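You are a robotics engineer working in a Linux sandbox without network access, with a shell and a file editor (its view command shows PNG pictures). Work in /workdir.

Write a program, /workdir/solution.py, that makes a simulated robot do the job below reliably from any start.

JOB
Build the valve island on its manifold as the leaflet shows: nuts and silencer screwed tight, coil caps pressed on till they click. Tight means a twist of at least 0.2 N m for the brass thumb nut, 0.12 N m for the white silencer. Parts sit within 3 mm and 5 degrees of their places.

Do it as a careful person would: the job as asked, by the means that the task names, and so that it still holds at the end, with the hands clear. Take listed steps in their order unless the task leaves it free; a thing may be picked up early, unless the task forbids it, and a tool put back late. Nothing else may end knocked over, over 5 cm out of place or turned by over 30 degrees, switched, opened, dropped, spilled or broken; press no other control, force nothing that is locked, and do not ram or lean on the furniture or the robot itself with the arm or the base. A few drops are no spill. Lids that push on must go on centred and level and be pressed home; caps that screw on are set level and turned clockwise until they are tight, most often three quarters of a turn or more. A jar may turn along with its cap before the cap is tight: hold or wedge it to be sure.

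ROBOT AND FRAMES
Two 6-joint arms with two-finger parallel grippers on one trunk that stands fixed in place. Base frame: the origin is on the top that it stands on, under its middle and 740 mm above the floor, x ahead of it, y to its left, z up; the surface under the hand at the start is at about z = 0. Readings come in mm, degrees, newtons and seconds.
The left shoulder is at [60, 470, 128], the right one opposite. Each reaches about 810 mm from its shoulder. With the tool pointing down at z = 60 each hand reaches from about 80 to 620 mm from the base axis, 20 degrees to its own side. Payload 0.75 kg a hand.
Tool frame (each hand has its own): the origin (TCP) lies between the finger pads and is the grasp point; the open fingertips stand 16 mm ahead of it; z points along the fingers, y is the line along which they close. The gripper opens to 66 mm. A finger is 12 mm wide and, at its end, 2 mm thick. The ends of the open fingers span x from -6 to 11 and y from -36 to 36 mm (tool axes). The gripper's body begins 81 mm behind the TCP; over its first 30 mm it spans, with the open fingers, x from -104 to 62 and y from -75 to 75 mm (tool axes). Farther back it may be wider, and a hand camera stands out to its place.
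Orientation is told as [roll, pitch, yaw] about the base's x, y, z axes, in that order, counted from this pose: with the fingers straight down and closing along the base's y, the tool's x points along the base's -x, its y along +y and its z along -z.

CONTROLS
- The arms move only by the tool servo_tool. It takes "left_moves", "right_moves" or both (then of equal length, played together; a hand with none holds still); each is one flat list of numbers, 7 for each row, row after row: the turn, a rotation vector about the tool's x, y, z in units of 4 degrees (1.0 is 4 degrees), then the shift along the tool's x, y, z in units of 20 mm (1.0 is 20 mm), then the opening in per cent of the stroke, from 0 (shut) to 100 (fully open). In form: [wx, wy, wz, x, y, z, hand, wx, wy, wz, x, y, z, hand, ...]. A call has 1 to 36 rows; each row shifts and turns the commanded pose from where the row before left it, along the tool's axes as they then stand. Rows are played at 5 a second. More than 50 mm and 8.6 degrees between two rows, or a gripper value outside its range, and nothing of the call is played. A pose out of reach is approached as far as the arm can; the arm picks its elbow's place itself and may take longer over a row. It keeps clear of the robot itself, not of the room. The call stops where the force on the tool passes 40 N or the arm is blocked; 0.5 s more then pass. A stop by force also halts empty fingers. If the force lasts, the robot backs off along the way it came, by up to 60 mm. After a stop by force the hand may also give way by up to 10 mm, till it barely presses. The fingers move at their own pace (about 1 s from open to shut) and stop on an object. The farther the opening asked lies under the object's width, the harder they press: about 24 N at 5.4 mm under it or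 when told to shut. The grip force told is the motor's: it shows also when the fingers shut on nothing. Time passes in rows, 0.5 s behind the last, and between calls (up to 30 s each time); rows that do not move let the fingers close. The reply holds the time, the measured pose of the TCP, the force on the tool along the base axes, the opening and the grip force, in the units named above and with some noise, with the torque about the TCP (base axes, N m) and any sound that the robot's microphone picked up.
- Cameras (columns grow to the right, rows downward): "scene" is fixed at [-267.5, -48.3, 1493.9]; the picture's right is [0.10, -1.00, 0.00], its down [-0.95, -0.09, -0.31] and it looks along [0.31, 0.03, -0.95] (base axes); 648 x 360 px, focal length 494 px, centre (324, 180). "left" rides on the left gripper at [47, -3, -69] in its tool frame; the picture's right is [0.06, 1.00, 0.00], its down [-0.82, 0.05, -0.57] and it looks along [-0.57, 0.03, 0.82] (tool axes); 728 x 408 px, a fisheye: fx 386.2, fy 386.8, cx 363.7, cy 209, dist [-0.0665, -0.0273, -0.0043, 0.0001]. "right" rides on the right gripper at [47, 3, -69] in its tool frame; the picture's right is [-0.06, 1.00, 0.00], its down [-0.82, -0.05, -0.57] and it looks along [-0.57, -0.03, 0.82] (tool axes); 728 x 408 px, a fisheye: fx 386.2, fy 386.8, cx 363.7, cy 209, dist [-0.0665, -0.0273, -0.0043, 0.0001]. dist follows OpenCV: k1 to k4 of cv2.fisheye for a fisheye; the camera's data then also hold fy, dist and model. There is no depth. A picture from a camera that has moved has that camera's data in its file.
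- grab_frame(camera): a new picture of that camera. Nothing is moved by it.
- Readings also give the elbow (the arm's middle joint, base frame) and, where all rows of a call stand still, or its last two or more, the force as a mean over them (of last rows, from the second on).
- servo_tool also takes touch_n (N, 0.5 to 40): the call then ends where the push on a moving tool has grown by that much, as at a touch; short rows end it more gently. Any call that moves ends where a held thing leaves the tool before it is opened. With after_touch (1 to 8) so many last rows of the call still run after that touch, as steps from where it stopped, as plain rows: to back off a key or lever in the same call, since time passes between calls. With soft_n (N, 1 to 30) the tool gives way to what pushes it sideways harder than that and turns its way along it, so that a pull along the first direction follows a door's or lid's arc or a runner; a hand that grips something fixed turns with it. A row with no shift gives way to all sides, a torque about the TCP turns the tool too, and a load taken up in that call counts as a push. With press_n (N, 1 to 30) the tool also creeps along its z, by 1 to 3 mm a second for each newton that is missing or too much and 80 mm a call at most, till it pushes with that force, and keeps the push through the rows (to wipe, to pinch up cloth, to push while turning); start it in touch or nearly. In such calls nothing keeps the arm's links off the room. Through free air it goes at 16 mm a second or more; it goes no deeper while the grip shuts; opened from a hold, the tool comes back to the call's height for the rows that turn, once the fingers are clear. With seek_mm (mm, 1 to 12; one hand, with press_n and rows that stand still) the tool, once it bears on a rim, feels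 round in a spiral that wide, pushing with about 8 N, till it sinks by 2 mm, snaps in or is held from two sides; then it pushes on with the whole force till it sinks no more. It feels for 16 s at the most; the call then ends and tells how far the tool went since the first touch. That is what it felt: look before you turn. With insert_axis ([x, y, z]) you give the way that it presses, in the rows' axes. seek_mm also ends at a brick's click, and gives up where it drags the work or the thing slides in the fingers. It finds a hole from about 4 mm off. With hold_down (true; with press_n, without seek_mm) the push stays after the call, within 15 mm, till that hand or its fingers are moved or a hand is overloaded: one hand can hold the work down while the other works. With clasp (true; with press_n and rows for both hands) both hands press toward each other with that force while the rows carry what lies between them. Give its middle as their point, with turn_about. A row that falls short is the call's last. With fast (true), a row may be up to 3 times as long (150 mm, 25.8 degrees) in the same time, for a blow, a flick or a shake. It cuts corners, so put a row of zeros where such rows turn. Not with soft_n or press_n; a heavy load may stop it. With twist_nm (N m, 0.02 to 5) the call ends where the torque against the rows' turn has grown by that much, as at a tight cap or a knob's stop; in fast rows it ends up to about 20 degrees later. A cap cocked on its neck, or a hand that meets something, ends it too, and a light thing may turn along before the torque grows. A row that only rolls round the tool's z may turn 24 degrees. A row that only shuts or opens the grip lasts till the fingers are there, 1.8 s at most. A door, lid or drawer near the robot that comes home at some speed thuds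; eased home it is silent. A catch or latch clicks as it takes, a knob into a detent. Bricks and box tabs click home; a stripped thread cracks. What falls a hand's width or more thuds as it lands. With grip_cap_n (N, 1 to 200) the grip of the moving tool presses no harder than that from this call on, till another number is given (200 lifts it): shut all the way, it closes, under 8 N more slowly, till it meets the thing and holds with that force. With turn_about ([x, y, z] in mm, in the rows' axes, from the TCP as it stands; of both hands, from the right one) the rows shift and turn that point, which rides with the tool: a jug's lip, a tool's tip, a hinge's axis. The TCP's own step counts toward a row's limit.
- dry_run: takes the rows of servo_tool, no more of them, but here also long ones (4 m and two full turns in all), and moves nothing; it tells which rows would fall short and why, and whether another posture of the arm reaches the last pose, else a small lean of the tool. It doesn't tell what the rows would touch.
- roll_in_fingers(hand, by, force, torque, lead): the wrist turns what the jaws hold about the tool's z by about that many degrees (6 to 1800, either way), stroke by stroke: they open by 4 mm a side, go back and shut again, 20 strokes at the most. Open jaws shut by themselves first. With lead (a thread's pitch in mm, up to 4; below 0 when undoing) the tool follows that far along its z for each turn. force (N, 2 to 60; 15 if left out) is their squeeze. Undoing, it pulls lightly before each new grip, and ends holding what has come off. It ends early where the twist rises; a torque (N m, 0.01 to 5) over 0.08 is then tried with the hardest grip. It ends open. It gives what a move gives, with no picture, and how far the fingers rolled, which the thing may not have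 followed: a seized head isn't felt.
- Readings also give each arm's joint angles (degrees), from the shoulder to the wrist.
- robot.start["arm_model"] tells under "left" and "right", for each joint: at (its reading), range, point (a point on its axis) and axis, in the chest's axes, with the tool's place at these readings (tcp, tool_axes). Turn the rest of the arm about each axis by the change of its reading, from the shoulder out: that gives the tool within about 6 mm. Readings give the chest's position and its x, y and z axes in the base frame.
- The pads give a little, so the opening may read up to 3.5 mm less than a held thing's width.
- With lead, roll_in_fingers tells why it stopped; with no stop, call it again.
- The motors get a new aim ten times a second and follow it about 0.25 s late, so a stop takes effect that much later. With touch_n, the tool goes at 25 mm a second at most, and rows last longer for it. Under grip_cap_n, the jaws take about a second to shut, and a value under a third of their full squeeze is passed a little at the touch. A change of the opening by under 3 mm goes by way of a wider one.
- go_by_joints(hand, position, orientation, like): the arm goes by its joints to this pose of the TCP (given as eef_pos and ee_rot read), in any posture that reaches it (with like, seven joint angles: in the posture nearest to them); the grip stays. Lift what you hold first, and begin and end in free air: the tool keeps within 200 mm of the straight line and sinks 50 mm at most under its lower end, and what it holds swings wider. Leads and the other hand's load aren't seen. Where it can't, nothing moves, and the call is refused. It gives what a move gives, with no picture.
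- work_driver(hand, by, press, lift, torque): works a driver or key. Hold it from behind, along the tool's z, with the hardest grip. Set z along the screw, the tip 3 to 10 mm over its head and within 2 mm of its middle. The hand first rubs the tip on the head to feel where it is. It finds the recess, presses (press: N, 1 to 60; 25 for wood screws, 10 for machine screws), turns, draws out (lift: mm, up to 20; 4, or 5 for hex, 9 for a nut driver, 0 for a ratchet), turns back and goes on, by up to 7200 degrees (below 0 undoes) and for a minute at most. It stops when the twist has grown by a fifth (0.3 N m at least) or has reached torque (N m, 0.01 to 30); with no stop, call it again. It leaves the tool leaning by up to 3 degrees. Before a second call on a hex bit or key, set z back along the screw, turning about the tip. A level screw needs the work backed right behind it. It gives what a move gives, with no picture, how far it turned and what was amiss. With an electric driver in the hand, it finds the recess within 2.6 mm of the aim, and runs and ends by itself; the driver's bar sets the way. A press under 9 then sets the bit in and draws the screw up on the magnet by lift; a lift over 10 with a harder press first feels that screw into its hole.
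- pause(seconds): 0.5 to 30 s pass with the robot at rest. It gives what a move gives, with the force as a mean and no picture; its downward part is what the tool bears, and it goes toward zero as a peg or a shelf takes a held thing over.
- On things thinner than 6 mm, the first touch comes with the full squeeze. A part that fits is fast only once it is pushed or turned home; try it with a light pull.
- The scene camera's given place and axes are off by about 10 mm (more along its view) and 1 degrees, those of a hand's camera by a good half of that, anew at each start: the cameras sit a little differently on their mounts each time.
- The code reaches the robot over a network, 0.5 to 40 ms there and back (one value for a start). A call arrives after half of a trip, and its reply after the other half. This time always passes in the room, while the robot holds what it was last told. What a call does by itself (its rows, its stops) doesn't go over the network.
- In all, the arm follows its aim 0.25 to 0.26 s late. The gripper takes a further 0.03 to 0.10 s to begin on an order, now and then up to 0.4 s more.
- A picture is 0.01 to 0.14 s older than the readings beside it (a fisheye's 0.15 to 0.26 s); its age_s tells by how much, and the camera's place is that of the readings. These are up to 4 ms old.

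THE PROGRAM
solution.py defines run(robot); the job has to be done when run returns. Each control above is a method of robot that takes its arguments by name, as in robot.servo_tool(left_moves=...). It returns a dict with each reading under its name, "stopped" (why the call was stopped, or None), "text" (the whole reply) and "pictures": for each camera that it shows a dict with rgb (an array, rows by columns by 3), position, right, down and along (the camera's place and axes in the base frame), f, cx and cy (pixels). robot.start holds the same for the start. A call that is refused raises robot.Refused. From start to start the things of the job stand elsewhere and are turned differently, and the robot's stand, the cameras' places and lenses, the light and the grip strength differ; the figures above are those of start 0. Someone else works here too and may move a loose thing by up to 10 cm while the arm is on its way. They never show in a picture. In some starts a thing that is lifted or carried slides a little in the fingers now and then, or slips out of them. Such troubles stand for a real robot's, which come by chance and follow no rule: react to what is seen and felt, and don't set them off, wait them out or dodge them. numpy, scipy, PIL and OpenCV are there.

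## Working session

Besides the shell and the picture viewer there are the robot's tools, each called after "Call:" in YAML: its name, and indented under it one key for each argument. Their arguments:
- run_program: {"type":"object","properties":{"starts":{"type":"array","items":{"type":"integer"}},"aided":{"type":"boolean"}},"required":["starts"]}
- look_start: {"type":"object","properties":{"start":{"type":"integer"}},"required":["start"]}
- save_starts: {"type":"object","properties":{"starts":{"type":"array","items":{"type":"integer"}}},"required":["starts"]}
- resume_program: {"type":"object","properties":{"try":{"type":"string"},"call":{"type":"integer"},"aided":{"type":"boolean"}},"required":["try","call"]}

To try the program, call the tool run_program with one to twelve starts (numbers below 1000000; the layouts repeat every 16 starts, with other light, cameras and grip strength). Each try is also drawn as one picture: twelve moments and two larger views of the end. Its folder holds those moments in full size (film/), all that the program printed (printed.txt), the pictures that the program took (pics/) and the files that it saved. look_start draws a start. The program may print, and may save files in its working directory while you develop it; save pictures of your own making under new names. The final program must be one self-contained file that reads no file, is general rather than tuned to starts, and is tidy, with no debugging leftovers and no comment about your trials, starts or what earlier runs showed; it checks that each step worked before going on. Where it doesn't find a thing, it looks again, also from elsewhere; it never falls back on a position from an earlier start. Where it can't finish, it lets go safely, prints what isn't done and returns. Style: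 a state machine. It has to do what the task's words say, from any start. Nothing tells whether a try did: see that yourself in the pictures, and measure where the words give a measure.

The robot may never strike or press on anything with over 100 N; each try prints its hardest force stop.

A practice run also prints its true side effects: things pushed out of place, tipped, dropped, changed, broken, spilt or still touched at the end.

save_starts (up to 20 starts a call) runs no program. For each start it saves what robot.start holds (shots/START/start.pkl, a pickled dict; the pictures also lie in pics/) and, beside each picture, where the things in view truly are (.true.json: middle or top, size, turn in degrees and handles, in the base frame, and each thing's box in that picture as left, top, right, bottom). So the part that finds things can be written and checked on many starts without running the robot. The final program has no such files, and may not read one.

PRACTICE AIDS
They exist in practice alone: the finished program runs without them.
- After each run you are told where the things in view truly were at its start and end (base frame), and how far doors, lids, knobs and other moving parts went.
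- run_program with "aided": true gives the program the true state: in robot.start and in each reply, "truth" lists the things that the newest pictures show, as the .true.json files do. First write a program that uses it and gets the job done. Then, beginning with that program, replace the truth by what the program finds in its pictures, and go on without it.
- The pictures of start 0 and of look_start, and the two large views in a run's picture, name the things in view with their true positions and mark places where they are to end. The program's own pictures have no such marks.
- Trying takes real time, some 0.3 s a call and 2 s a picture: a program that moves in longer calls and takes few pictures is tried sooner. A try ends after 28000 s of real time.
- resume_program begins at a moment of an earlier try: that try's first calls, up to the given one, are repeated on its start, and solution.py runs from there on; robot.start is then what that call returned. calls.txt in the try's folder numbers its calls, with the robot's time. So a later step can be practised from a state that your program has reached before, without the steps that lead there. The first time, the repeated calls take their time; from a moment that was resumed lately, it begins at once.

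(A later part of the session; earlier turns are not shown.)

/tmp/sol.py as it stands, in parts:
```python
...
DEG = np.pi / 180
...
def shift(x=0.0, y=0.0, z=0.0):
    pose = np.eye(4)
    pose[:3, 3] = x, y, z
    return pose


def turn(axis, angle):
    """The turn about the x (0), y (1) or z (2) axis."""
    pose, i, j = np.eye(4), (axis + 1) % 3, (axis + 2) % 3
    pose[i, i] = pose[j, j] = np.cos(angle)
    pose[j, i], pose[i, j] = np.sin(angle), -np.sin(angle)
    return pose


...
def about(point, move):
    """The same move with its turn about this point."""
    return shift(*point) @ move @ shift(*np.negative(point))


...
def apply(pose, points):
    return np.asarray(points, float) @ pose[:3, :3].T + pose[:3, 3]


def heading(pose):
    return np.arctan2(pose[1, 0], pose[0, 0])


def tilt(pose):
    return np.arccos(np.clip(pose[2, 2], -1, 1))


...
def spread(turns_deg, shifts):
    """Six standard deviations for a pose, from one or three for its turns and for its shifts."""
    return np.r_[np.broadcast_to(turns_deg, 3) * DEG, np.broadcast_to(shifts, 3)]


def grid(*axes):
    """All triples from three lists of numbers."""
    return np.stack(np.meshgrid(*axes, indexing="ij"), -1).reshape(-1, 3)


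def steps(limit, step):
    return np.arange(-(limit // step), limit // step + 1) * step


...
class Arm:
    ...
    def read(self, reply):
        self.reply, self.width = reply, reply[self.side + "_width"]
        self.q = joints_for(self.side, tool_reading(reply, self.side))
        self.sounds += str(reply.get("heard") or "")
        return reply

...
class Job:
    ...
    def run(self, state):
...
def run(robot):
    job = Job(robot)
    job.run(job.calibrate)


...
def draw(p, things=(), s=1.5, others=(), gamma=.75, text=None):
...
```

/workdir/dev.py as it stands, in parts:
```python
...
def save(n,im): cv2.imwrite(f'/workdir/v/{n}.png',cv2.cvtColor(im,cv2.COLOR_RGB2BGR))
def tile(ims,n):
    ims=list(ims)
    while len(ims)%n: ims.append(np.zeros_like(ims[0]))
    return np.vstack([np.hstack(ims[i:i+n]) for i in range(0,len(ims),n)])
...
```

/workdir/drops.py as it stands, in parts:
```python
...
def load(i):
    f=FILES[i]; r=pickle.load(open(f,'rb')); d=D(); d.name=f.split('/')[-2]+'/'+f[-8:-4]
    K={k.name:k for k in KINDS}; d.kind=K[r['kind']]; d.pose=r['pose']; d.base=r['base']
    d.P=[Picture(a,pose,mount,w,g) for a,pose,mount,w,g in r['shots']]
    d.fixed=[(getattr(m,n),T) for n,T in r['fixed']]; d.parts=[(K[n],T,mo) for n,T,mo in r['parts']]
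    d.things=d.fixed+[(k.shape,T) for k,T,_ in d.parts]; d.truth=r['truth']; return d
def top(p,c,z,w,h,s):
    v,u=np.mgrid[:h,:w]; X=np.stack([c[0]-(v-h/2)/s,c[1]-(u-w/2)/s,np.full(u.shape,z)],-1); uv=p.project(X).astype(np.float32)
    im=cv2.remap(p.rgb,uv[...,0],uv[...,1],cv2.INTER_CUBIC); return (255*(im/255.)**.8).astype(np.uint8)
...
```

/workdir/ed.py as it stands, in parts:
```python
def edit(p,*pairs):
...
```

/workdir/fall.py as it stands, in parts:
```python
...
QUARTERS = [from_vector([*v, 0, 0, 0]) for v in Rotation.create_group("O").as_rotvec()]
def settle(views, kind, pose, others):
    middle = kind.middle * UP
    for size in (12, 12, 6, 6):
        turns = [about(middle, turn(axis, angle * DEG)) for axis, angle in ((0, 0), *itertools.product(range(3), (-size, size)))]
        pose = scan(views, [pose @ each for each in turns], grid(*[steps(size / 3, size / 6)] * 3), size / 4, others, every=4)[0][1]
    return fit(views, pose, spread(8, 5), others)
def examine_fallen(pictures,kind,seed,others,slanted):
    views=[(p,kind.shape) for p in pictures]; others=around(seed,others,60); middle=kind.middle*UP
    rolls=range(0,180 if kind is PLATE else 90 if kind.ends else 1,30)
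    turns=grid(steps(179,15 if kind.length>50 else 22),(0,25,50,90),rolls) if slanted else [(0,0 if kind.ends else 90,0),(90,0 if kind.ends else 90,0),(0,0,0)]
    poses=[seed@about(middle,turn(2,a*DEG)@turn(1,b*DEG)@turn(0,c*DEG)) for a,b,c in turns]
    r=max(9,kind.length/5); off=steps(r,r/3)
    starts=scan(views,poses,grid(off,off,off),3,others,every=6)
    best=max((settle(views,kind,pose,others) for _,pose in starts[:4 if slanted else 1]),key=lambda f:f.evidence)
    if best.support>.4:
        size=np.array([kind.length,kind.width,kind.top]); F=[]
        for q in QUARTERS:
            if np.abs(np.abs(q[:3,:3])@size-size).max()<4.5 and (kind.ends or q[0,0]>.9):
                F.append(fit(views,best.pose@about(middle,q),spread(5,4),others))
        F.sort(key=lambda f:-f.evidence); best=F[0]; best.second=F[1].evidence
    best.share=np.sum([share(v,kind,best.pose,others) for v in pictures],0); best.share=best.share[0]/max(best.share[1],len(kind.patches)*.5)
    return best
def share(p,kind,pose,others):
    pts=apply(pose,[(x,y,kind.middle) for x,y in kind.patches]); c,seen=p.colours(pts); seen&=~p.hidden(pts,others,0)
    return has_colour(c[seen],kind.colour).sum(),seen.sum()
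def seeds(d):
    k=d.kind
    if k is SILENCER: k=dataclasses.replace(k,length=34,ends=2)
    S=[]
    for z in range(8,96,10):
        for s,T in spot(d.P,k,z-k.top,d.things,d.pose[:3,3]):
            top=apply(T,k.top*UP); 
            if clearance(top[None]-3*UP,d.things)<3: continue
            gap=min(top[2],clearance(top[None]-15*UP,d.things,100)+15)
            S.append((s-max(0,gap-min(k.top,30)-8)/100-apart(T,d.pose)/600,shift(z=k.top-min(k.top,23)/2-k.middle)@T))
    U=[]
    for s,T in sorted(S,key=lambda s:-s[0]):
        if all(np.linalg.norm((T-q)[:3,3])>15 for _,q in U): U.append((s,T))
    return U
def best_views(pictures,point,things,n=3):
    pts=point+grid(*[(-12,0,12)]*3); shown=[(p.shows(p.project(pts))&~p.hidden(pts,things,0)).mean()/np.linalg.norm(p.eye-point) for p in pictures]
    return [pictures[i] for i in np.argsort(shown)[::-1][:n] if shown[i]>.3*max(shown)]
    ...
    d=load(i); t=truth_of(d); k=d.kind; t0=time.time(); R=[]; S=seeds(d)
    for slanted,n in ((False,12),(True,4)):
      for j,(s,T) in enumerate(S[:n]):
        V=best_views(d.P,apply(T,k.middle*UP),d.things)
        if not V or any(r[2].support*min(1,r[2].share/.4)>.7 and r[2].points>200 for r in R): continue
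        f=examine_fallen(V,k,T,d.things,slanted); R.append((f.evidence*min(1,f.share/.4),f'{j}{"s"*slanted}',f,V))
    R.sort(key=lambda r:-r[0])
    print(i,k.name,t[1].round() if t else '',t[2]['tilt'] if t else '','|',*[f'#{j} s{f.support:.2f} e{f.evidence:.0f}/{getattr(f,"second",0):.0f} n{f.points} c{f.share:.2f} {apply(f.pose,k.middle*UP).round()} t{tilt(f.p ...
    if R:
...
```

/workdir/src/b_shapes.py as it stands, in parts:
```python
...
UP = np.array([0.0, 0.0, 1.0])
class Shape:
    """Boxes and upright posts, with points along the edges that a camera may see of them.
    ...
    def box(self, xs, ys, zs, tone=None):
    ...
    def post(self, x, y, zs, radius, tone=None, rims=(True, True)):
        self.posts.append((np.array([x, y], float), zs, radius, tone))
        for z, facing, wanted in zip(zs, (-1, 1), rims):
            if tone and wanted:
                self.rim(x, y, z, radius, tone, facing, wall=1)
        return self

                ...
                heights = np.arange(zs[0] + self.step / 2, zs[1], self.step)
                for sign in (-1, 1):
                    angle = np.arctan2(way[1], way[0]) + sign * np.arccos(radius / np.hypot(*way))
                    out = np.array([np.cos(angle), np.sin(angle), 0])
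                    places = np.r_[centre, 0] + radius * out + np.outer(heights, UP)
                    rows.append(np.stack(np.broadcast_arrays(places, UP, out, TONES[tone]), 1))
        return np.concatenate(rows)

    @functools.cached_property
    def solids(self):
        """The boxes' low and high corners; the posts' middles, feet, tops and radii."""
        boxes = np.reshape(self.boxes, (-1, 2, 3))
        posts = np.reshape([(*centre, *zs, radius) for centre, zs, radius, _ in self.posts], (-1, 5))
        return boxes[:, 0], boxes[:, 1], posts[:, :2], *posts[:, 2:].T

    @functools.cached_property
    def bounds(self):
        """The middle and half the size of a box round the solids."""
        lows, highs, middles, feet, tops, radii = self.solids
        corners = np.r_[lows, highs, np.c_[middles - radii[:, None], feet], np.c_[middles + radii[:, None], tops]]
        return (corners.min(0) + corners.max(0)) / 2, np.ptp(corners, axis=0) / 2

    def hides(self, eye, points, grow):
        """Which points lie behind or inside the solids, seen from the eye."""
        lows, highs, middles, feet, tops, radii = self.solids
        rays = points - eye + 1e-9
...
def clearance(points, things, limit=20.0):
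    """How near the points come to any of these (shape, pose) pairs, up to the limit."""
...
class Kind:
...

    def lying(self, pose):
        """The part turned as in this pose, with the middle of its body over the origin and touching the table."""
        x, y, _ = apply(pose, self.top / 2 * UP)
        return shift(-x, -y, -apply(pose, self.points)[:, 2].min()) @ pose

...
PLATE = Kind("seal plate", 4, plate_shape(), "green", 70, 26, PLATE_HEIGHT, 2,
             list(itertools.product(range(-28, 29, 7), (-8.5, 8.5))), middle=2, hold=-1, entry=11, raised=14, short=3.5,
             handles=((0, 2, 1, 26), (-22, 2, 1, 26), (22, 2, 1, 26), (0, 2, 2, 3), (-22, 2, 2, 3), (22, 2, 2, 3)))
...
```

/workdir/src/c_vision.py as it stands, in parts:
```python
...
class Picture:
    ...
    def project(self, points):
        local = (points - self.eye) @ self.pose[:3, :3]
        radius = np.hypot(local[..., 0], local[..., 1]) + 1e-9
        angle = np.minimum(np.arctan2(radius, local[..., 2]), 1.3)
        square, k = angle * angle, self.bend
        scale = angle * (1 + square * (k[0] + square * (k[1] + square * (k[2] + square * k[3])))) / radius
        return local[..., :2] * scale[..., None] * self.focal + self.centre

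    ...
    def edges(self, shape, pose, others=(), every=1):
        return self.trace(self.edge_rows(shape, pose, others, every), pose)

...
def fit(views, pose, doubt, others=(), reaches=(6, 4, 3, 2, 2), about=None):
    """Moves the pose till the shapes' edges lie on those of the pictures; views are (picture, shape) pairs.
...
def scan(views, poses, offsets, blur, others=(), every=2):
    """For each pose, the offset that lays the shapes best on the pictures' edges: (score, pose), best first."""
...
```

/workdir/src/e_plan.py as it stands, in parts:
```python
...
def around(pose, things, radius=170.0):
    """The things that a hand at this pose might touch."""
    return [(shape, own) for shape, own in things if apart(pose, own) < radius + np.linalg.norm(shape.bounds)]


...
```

View /workdir/v/a.png

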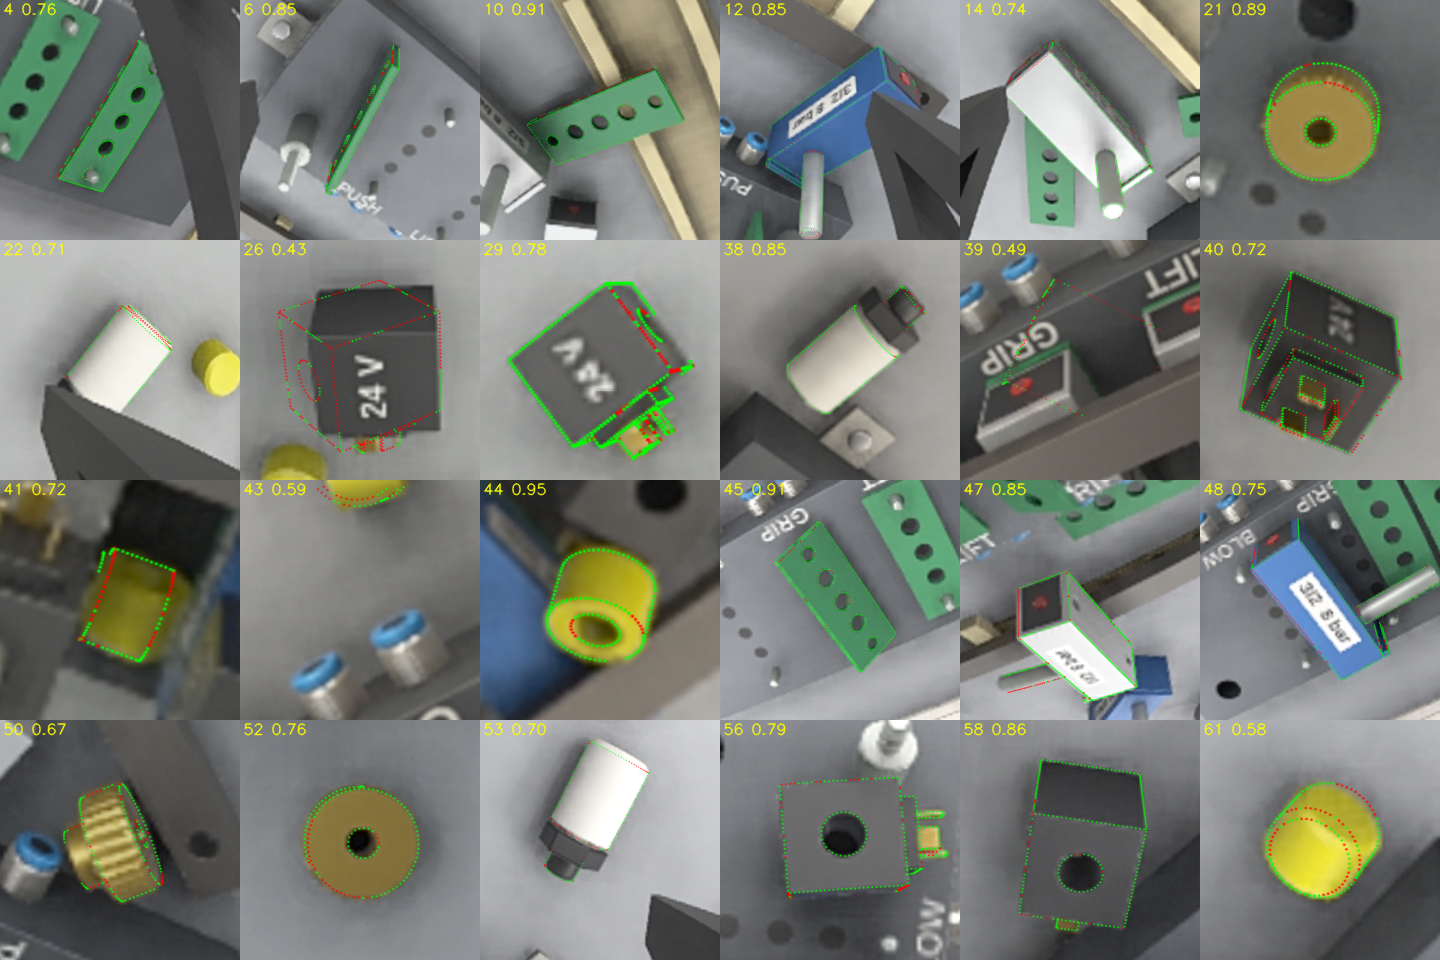

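```bash
cd /workdir && python3 - <<'E'
from ed import edit
edit('b_shapes.py',
('''    def lying(self, pose):
        """The part turned as in this pose, with the middle of its body over the origin and touching the table."""
        x, y, _ = apply(pose, self.top / 2 * UP)
''','''    @functools.cached_property
    def body(self):
        """Its main body alone, which looks alike several ways round."""
        zs, length, width = (2 * self.middle - self.top, self.top), self.length / 2, self.width / 2
        return Shape(2).box((-length, length), (-width, width), zs, "any") if self.ends else Shape().post(0, 0, zs, width, "any")

    def lying(self, pose):
        """The part turned as in this pose, with the middle of its body over the origin and touching the table."""
        x, y, _ = apply(pose, self.middle * UP)
'''))
s=open('fall.py').read()
a=s.index('def settle'); b=s.index('def share')
s=s[:a]+'''def settle(views, kind, pose, others):
    middle = kind.middle * UP
    for size in (12, 12, 6, 6):
        turns = [about(middle, turn(axis, angle * DEG)) for axis, angle in ((0, 0), *itertools.product(range(3), (-size, size)))]
        pose = scan(views, [pose @ each for each in turns], grid(*[steps(size / 3, size / 6)] * 3), size / 4, others)[0][1]
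    return fit(views, pose, spread(8, 5), others)
def examine_fallen(pictures,kind,seed,others,slanted):
    views=[(p,kind.body) for p in pictures]; others=around(seed,others,60); middle=kind.middle*UP
    rolls=range(0,180 if kind is PLATE else 90 if kind.ends else 1,30)
    turns=grid(range(0,360,18),(0,25,50,75),rolls) if slanted else grid(range(0,180,15),(0,90),[0])
    poses=[seed@about(middle,turn(2,a*DEG)@turn(1,b*DEG)@turn(0,c*DEG)) for a,b,c in turns]
    r=max(9,kind.length/5); off=steps(r,r/3)
    starts=scan(views,poses,grid(off,off,off),3,others,every=3)
    best=max((settle(views,kind,pose,others) for _,pose in starts[:6 if slanted else 2]),key=lambda f:f.evidence)
    best.body=best.support; b=best.support
    if best.support>.4:
        size=np.array([kind.length,kind.width,kind.top]); F=[]; views=[(p,kind.shape) for p in pictures]
        for q in QUARTERS:
            if np.abs(np.abs(q[:3,:3])@size-size).max()<5.5:
                F.append(fit(views,best.pose@about(middle,q),spread(5,4),others))
        F.sort(key=lambda f:-f.evidence); best=F[0]; best.second=next((f.evidence for f in F if (f.pose[:3,2]@best.pose[:3,2]<.7 or kind.ends==1 and f.pose[:3,0]@best.pose[:3,0]<.7)),0)
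    best.body=b
    best.share=np.sum([share(v,kind,best.pose,others) for v in pictures],0); best.share=best.share[0]/max(best.share[1],len(kind.patches)*.5)
    return best
'''+s[b:]
s=s.replace("s{f.support:.2f} e","b{f.body:.2f} s{f.support:.2f} e").replace("if not V or any(r[2].support*min(1,r[2].share/.4)>.7","if not V or any(r[2].support*min(1,r[2].share/.4)>.7 and (not t or np.hypot(*(r[2].pose[:3,3]-t[1])[:2])<40)")
open('fall.py','w').write(s)
E
timeout 550 python3 fall.py 4 6 10 12 14 21 22 26 29 38 39 40 41 > /tmp/a.txt & timeout 550 python3 fall.py 43 44 45 47 48 50 52 53 56 58 61 63 64 > /tmp/b.txt; wait; cat /tmp/a.txt /tmp/b.txt
```

```text
4 seal plate [-86. -19.  17.] 28 | #2 b0.75 s0.73 e279/234 n849 c0.89 [-67. -24.  22.] t153 | #0 b0.00 s0.00 e-0/0 n0 c0.00 [ -1. -24.  26.] t5 | 9s
6 seal plate [ 17. 111.  44.] 90 | #0s b0.59 s0.86 e400/346 n874 c1.00 [  3. 105.  44.] t90 | #0 b0.54 s0.35 e-28/-31 n551 c0.44 [ -7. 108.  43.] t94 | 18s
10 seal plate [ 37. 371.  12.] 18 | #0 b0.86 s0.91 e556/353 n1081 c1.00 [ 27. 364.  12.] t18 | 5s
12 blue valve [-68. 111.  40.] 17 | #0 b0.85 s0.85 e568/372 n1268 c0.89 [-87. 105.  22.] t17 | 6s
14 silver valve [  3. 231.  32.] 9 | #0 b0.73 s0.74 e518/368 n1511 c1.00 [-12. 225.  14.] t9 | 7s
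21 brass nut   | #0 b0.82 s0.89 e220/125 n452 c1.00 [  15. -102.   42.] t2 | 6s
22 silencer   | #0 b0.70 s0.70 e175/134 n577 c1.00 [-138. -345.   12.] t89 | 9s
26 coil [  86. -198.   13.] 90 | #0 b0.76 s0.86 e503/301 n1089 c0.65 [  91. -196.   13.] t90 | 9s
29 coil [-1. 25. 52.] 90 | #4 b0.70 s0.57 e207/182 n1197 c0.82 [  92. -195.   12.] t78 | #1 b0.62 s0.67 e175/163 n643 c1.00 [-177.   21.   17.] t15 | 78s
38 silencer   | #0 b0.68 s0.86 e281/223 n607 c1.00 [  35. -180.   11.] t90 | 10s
39 coil [  18. -113.   49.] 0 | #2 b0.51 s0.58 e31/27 n172 c0.94 [ 3.  0. 44.] t91 | #6 b0.42 s0.48 e16/16 n195 c0.95 [ -1. -46.  43.] t82 | 86s
40 coil [   2. -231.   22.] 90 | #0 b0.79 s0.72 e507/350 n1594 c0.71 [  -9. -229.   14.] t90 | 10s
41 coil cap [32. 49. 41.] 90 | #1 b0.66 s0.63 e60/51 n267 c0.85 [21. 48. 40.] t87 | #0s b0.84 s0.67 e56/45 n211 c1.00 [21. 45. 40.] t156 | 61s
43 coil cap [  43. -127.   44.] 90 | #1s b0.74 s0.81 e131/99 n322 c1.00 [-89.  -3.  10.] t89 | #3 b0.77 s0.81 e130/100 n321 c1.00 [-89.  -3.  10.] t89 | 62s
44 coil cap [  8. -95.  64.] 152 | #0 b0.89 s0.95 e219/156 n395 c0.74 [ -4. -93.  62.] t152 | 7s
45 seal plate [ -9. -12.  41.] 38 | #0s b0.84 s0.91 e640/473 n1243 c1.00 [  1. -19.  41.] t38 | #0 b0.57 s0.47 e59/-5 n891 c0.67 [  1. -17.  47.] t178 | 44s
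47 silver valve [-129.   55.   28.] 90 | #0 b0.77 s0.85 e538/489 n1194 c0.90 [-120.   31.   29.] t90 | 8s
48 blue valve [-12. -22.  44.] 90 | #0 b0.67 s0.74 e398/316 n1157 c0.56 [ -1. -48.  44.] t90 | 6s
50 brass nut   | #0 b0.69 s0.67 e140/50 n525 c1.00 [-65.  97.  12.] t91 | #1 b0.68 s0.66 e136/19 n524 c1.00 [-65.  97.  12.] t91 | 13s
52 brass nut [-53. 102.  14.] 90 | #2 b0.80 s0.77 e162/59 n439 c1.00 [-233.   34.    7.] t0 | #0 b0.82 s0.76 e160/61 n440 c1.00 [-233.   34.    7.] t0 | 58s
53 silencer   | #0 b0.74 s0.75 e197/153 n567 c0.96 [  45. -230.   11.] t90 | 9s
56 coil [-28. -91.  46.] 0 | #2 b0.45 s0.48 e67/63 n836 c0.62 [-57.  18.  44.] t80 | #2s b0.53 s0.50 e56/56 n547 c1.00 [-56.   8.  18.] t51 | 94s
58 coil [ 59. -52.  14.] 180 | #0 b0.88 s0.86 e461/315 n999 c1.00 [ 71. -63.  15.] t179 | 10s
61 coil cap [  58. -128.    8.] 87 | #1 b0.53 s0.70 e116/40 n388 c1.00 [  66. -135.    9.] t94 | #1s b0.59 s0.57 e54/49 n324 c1.00 [  66. -134.    8.] t98 | 48s
63 coil cap [-78.  33.  34.] 89 | #0 b0.79 s0.71 e121/89 n394 c1.00 [-91.  27.  30.] t89 | 6s
64 coil cap [  58. -128.    8.] 87 | #0 b0.91 s0.85 e164/106 n369 c1.00 [  66. -135.    8.] t87 | 6s
```

```bash
cd /workdir && cat > t43.py <<'E'
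from fall import *
ims=[]
for i,c in ((29,(-12,24,47)),(39,(8,-112,47)),(56,(-13,-96,47)),(43,(33,-124,41))):
    d=load(i); k=d.kind; c=np.array(c,float); S=seeds(d)
    print(i,[(j,round(float(s),2),apply(T,k.middle*UP).round(),round(heading(T)/DEG)) for j,(s,T) in enumerate(S) if np.linalg.norm(apply(T,k.middle*UP)-c)<25],[round(float(s),2) for s,_ in S[:12]])
    V=best_views(d.P,c,d.things); f=examine_fallen(V,k,shift(*c-k.middle*UP),d.things,False); print('  from true seed',len(V),f.body,f.support,f.points,f.share,apply(f.pose,k.middle*UP).round(),tilt(f.pose)/DEG)
    for p in d.P:
        im=draw(p,[(k.shape,f.pose)],2,d.things); u=(p.project(c)*2).astype(int); r=170; y=np.clip(u[1]-r,0,816-2*r); x=np.clip(u[0]-r,0,1456-2*r); ims.append(im[y:y+2*r,x:x+2*r])
save('a',tile(ims,4))
E
OMP_NUM_THREADS=1 python3 t43.py
```

```text
29 [(0, 0.24, array([-3., 24., 26.]), 12), (15, 0.13, array([-3., 32., 46.]), 0), (19, 0.13, array([-3., 16., 46.]), 72), (20, 0.13, array([-11.,  32.,  66.]), 0), (83, 0.01, array([-35.,  28.,  46.]), 36)] [0.24, 0.2, 0.19, 0.17, 0.17, 0.17, 0.17, 0.17, 0.16, 0.16, 0.15, 0.14]
  from true seed 3 0.7297466134914187 0.676479400975636 1062 0.7916666666666666 [-3. 32. 45.] 90.54845180402322
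39 [(4, 0.43, array([  11., -102.,   56.]), 0), (5, 0.41, array([  -5., -102.,   46.]), 24), (12, 0.33, array([   5., -112.,   36.]), 12), (18, 0.3, array([  9., -98.,  26.]), 0)] [0.61, 0.51, 0.51, 0.44, 0.43, 0.41, 0.4, 0.36, 0.34, 0.33, 0.33, 0.33]
  from true seed 3 0.4438506841064707 0.4386258577874219 217 0.7222222222222222 [-10. -95.  43.] 108.82932573729691
56 [(3, 0.27, array([  -3., -100.,   26.]), 24), (7, 0.24, array([ -21., -100.,   46.]), 84), (15, 0.23, array([ -9., -86.,  56.]), 0), (20, 0.19, array([ -21., -106.,   26.]), 84), (22, 0.19, array([ -1., -98.,  46.]), 48)] [0.29, 0.29, 0.28, 0.27, 0.27, 0.27, 0.25, 0.24, 0.24, 0.24, 0.24, 0.24]
  from true seed 3 0.7671436620077952 0.8540145279853235 701 1.0 [-13. -96.  47.] 0.12452734057212363
43 [(0, 0.44, array([  33., -124.,   41.]), 0)] [0.44, 0.28, 0.17, -0.06, -0.12, -0.15, -0.2, -0.21, -0.24, -0.77]
  from true seed 3 0.6111856551748729 0.6775200494187448 416 0.6666666666666666 [  31. -124.   41.] 88.91979892862265
```

View /workdir/v/a.png

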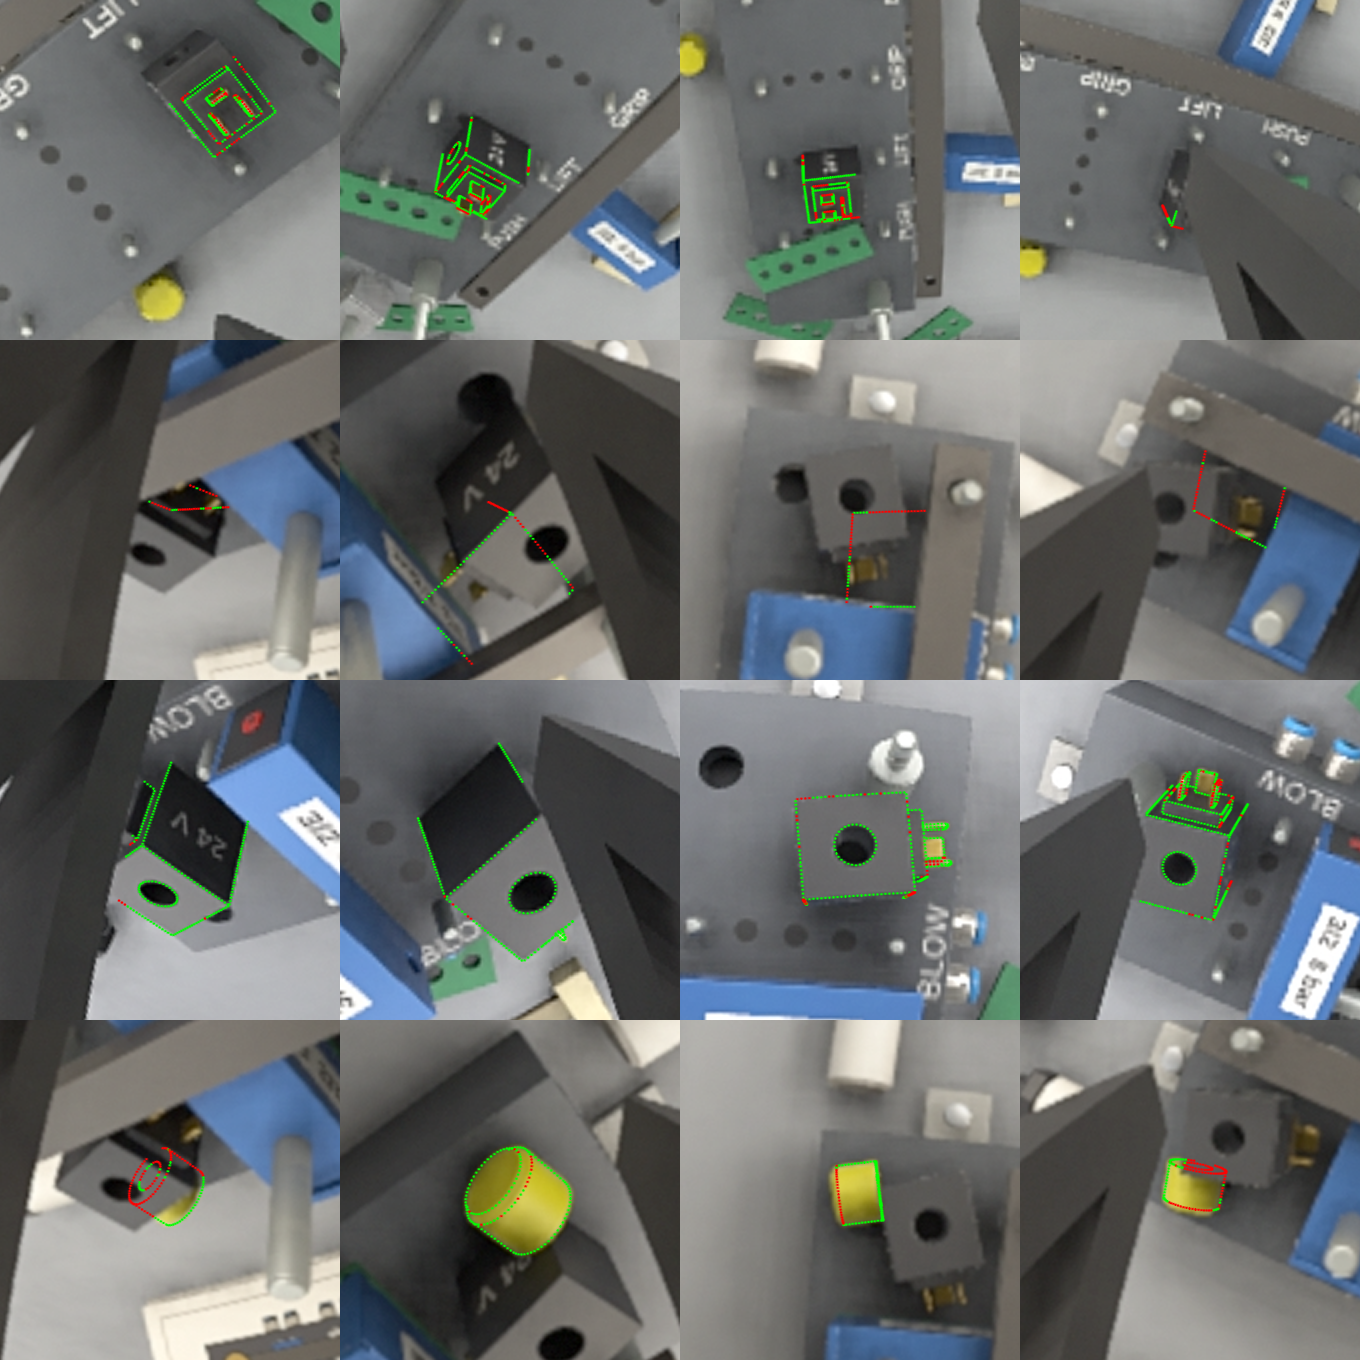

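```bash
cd /workdir && python3 - <<'E'
s=open('fall.py').read()
s=s.replace('''def share(p''','''def without(p,things,r=int(os.environ.get('R',4))):
    import copy; q=copy.copy(p); q.clear=p.clear.copy(); q.kept_slopes={}
    for sh,T in things if r else ():
        if len(sh.edges):
            for u in p.edges(sh,T,[t for t in things if t[1] is not T],2 if sh.step==1 else 1)[1]: cv2.circle(q.clear,tuple(np.round(u).astype(int).tolist()),r,0,-1)
    return q
def share(p''')
s=s.replace("if clearance(top[None]-3*UP,d.things)<3: continue","h=min(k.top,23)/2\n            if clearance(top[None]-h*UP,d.things)<max(h-5,0): continue")
s=s.replace("S=seeds(d)\n","S=seeds(d); d.P=[without(p,d.things) for p in d.P]\n").replace("(False,12)","(False,14)")
open('fall.py','w').write(s)
E
export OMP_NUM_THREADS=1 OPENBLAS_NUM_THREADS=1; timeout 570 python3 fall.py 4 6 29 39 41 45 48 > /tmp/a.txt & timeout 570 python3 fall.py 44 50 56 61 63 43 42 12 > /tmp/b.txt; wait; cat /tmp/a.txt /tmp/b.txt
```

```text
4 seal plate [-86. -19.  17.] 28 | #2 b0.77 s0.86 e298/216 n654 c0.91 [-67. -24.  22.] t153 | #1 b0.86 s1.00 e5/5 n9 c0.00 [-7. 22. 26.] t170 | 7s
6 seal plate [ 17. 111.  44.] 90 | #0s b0.63 s0.73 e230/221 n688 c0.79 [  2. 106.  44.] t96 | #1 b0.52 s0.56 e159/69 n1006 c0.65 [-15. 102.  68.] t94 | 13s
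29 coil [-1. 25. 52.] 90 | #1 b0.71 s0.83 e339/217 n792 c0.80 [  91. -196.   12.] t89 | #8 b0.65 s0.70 e237/100 n788 c0.83 [-2. 31. 44.] t89 | 17s
39 coil [  18. -113.   49.] 0 | #0s b0.42 s0.64 e15/7 n64 c1.00 [ 3.  5. 46.] t89 | #0 b0.54 s0.63 e10/1 n44 c1.00 [ 5.  3. 40.] t96 | 53s
41 coil cap [32. 49. 41.] 90 | #0 b0.78 s0.72 e37/27 n118 c1.00 [21. 50. 40.] t151 | #0s b0.89 s0.67 e28/22 n107 c1.00 [21. 50. 40.] t156 | 37s
45 seal plate [ -9. -12.  41.] 38 | #0 b0.83 s0.80 e117/92 n290 c1.00 [ -2. -20.  30.] t168 | 5s
48 blue valve [-12. -22.  44.] 90 | #0 b0.66 s0.75 e331/322 n934 c0.57 [ -1. -48.  44.] t90 | 7s
44 coil cap [  8. -95.  64.] 152 | #3 b0.72 s0.72 e158/147 n488 c1.00 [-90.  -3.   8.] t19 | #6 b0.70 s0.71 e148/139 n483 c1.00 [-90.  -3.   7.] t21 | 55s
50 brass nut   | #1s b0.69 s0.67 e134/49 n500 c1.00 [-65.  97.  12.] t91 | #0 b0.69 s0.66 e133/21 n503 c1.00 [-65.  97.  12.] t91 | 46s
56 coil [-28. -91.  46.] 0 | #0 b0.54 s0.54 e87/83 n627 c0.65 [-55.  21.  37.] t90 | #0s b0.46 s0.45 e35/31 n671 c0.60 [-54.   4.  27.] t109 | 66s
61 coil cap [  58. -128.    8.] 87 | #1s b0.58 s0.84 e167/139 n382 c1.00 [  66. -134.    9.] t88 | #1 b0.56 s0.68 e87/43 n316 c1.00 [  66. -135.    9.] t94 | 33s
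63 coil cap [-78.  33.  34.] 89 | #8 b0.81 s0.71 e94/62 n301 c1.00 [-91.  26.  30.] t85 | #4 b0.87 s0.70 e86/85 n286 c0.90 [  65. -136.    5.] t95 | 24s
43 coil cap [  43. -127.   44.] 90 | #1s b0.74 s0.81 e131/99 n322 c1.00 [-89.  -3.  10.] t89 | #3 b0.77 s0.81 e130/100 n321 c1.00 [-89.  -3.  10.] t89 | 52s
42 coil cap [35. 47. 43.] 90 | #0 b0.74 s0.85 e169/160 n372 c1.00 [-89.  -4.   9.] t91 | #3 b0.75 s0.85 e166/155 n371 c1.00 [-89.  -4.   9.] t91 | 60s
12 blue valve [-68. 111.  40.] 17 | #0 b0.68 s0.81 e484/196 n1175 c0.90 [-87. 105.  22.] t17 | 5s
```

```bash
cd /workdir && export R=0 OMP_NUM_THREADS=1 OPENBLAS_NUM_THREADS=1; cat > t44.py <<'E'
from fall import *
for i,c in ((44,(-4,-93,62)),(56,(-13,-96,47)),(43,(33,-124,41)),(39,(11,-114,47))):
    d=load(i); k=d.kind; c=np.array(c,float); S=seeds(d)
    print(i,[(j,round(float(s),2),apply(T,k.middle*UP).round(),round(heading(T)/DEG)) for j,(s,T) in enumerate(S) if np.linalg.norm(apply(T,k.middle*UP)-c)<25])
    for j,(s,T) in enumerate(S):
      if np.linalg.norm(apply(T,k.middle*UP)-c)<20:
        V=best_views(d.P,apply(T,k.middle*UP),d.things); t0=time.time(); f=examine_fallen(V,k,T,d.things,False); print('   ',j,len(V),round(f.body,2),round(f.support,2),f.points,round(f.share,2),apply(f.pose,k.middle*UP).round(),round(tilt(f.pose)/DEG),round(time.time()-t0,1))
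E
python3 t44.py; python3 -c "
from fall import *
import cProfile,pstats
d=load(26); S=seeds(d); V=best_views(d.P,apply(S[0][1],15*UP),d.things)
cProfile.run('examine_fallen(V,d.kind,S[0][1],d.things,True)','/tmp/p'); pstats.Stats('/tmp/p').sort_stats('cumtime').print_stats(14)" | tail -20 | cut -c1-150
```

```text
44 [(0, 0.63, array([ -3., -92.,  61.]), 0), (1, 0.49, array([ -3., -90.,  41.]), 0), (4, 0.2, array([ -5., -92.,  81.]), 0)]
    0 3 0.89 0.95 395 0.74 [ -4. -93.  62.] 152 3.8
    4 3 0.9 0.95 394 0.74 [ -4. -93.  62.] 152 4.0
56 [(2, 0.27, array([-19., -74.,  46.]), 0), (3, 0.24, array([ -21., -100.,   46.]), 84), (7, 0.23, array([ -9., -86.,  56.]), 0), (11, 0.19, array([ -1., -98.,  46.]), 48)]
    3 3 0.4 0.4 709 0.83 [-29. -89.  50.] 96 4.0
    7 3 0.34 0.34 334 0.88 [-22. -81.  55.] 64 1.8
    11 3 0.3 0.3 211 1.0 [  -3. -100.   37.] 21 1.7
43 [(0, 0.44, array([  33., -124.,   41.]), 0)]
    0 3 0.61 0.68 416 0.67 [  31. -124.   41.] 89 3.6
39 [(1, 0.43, array([  11., -102.,   56.]), 0), (2, 0.41, array([  -5., -102.,   46.]), 24)]
    1 3 0.39 0.39 189 0.71 [ -2. -97.  48.] 101 2.0
   Ordered by: cumulative time
   List reduced from 186 to 14 due to restriction <14>

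   ncalls  tottime  percall  cumtime  percall filename:lineno(function)
        1    0.000    0.000   14.113   14.113 {built-in method builtins.exec}
        1    0.000    0.000   14.112   14.112 <string>:1(<module>)
        1    0.009    0.009   14.112   14.112 /workdir/fall.py:10(examine_fallen)
       25    1.208    0.048   11.007    0.440 /workdir/src/c_vision.py:149(scan)
     1404    0.132    0.000    4.698    0.003 /workdir/src/c_vision.py:63(edge_rows)
       15    0.000    0.000    4.516    0.301 {built-in method builtins.max}
        7    0.000    0.000    4.516    0.645 /workdir/fall.py:17(<genexpr>)
        6    0.003    0.000    4.516    0.753 /workdir/fall.py:4(settle)
     1224    0.009    0.000    4.256    0.003 /workdir/src/c_vision.py:79(edges)
     2811    0.408    0.000    3.634    0.001 /workdir/src/c_vision.py:49(hidden)
       30    0.183    0.006    3.030    0.101 /workdir/src/c_vision.py:119(fit)
     4755    2.550    0.001    2.560    0.001 /workdir/src/c_vision.py:26(project)
     6453    1.216    0.000    2.034    0.000 /workdir/src/b_shapes.py:93(hides)
     1674    0.433    0.000    1.693    0.001 /workdir/src/c_vision.py:101(toned)
```

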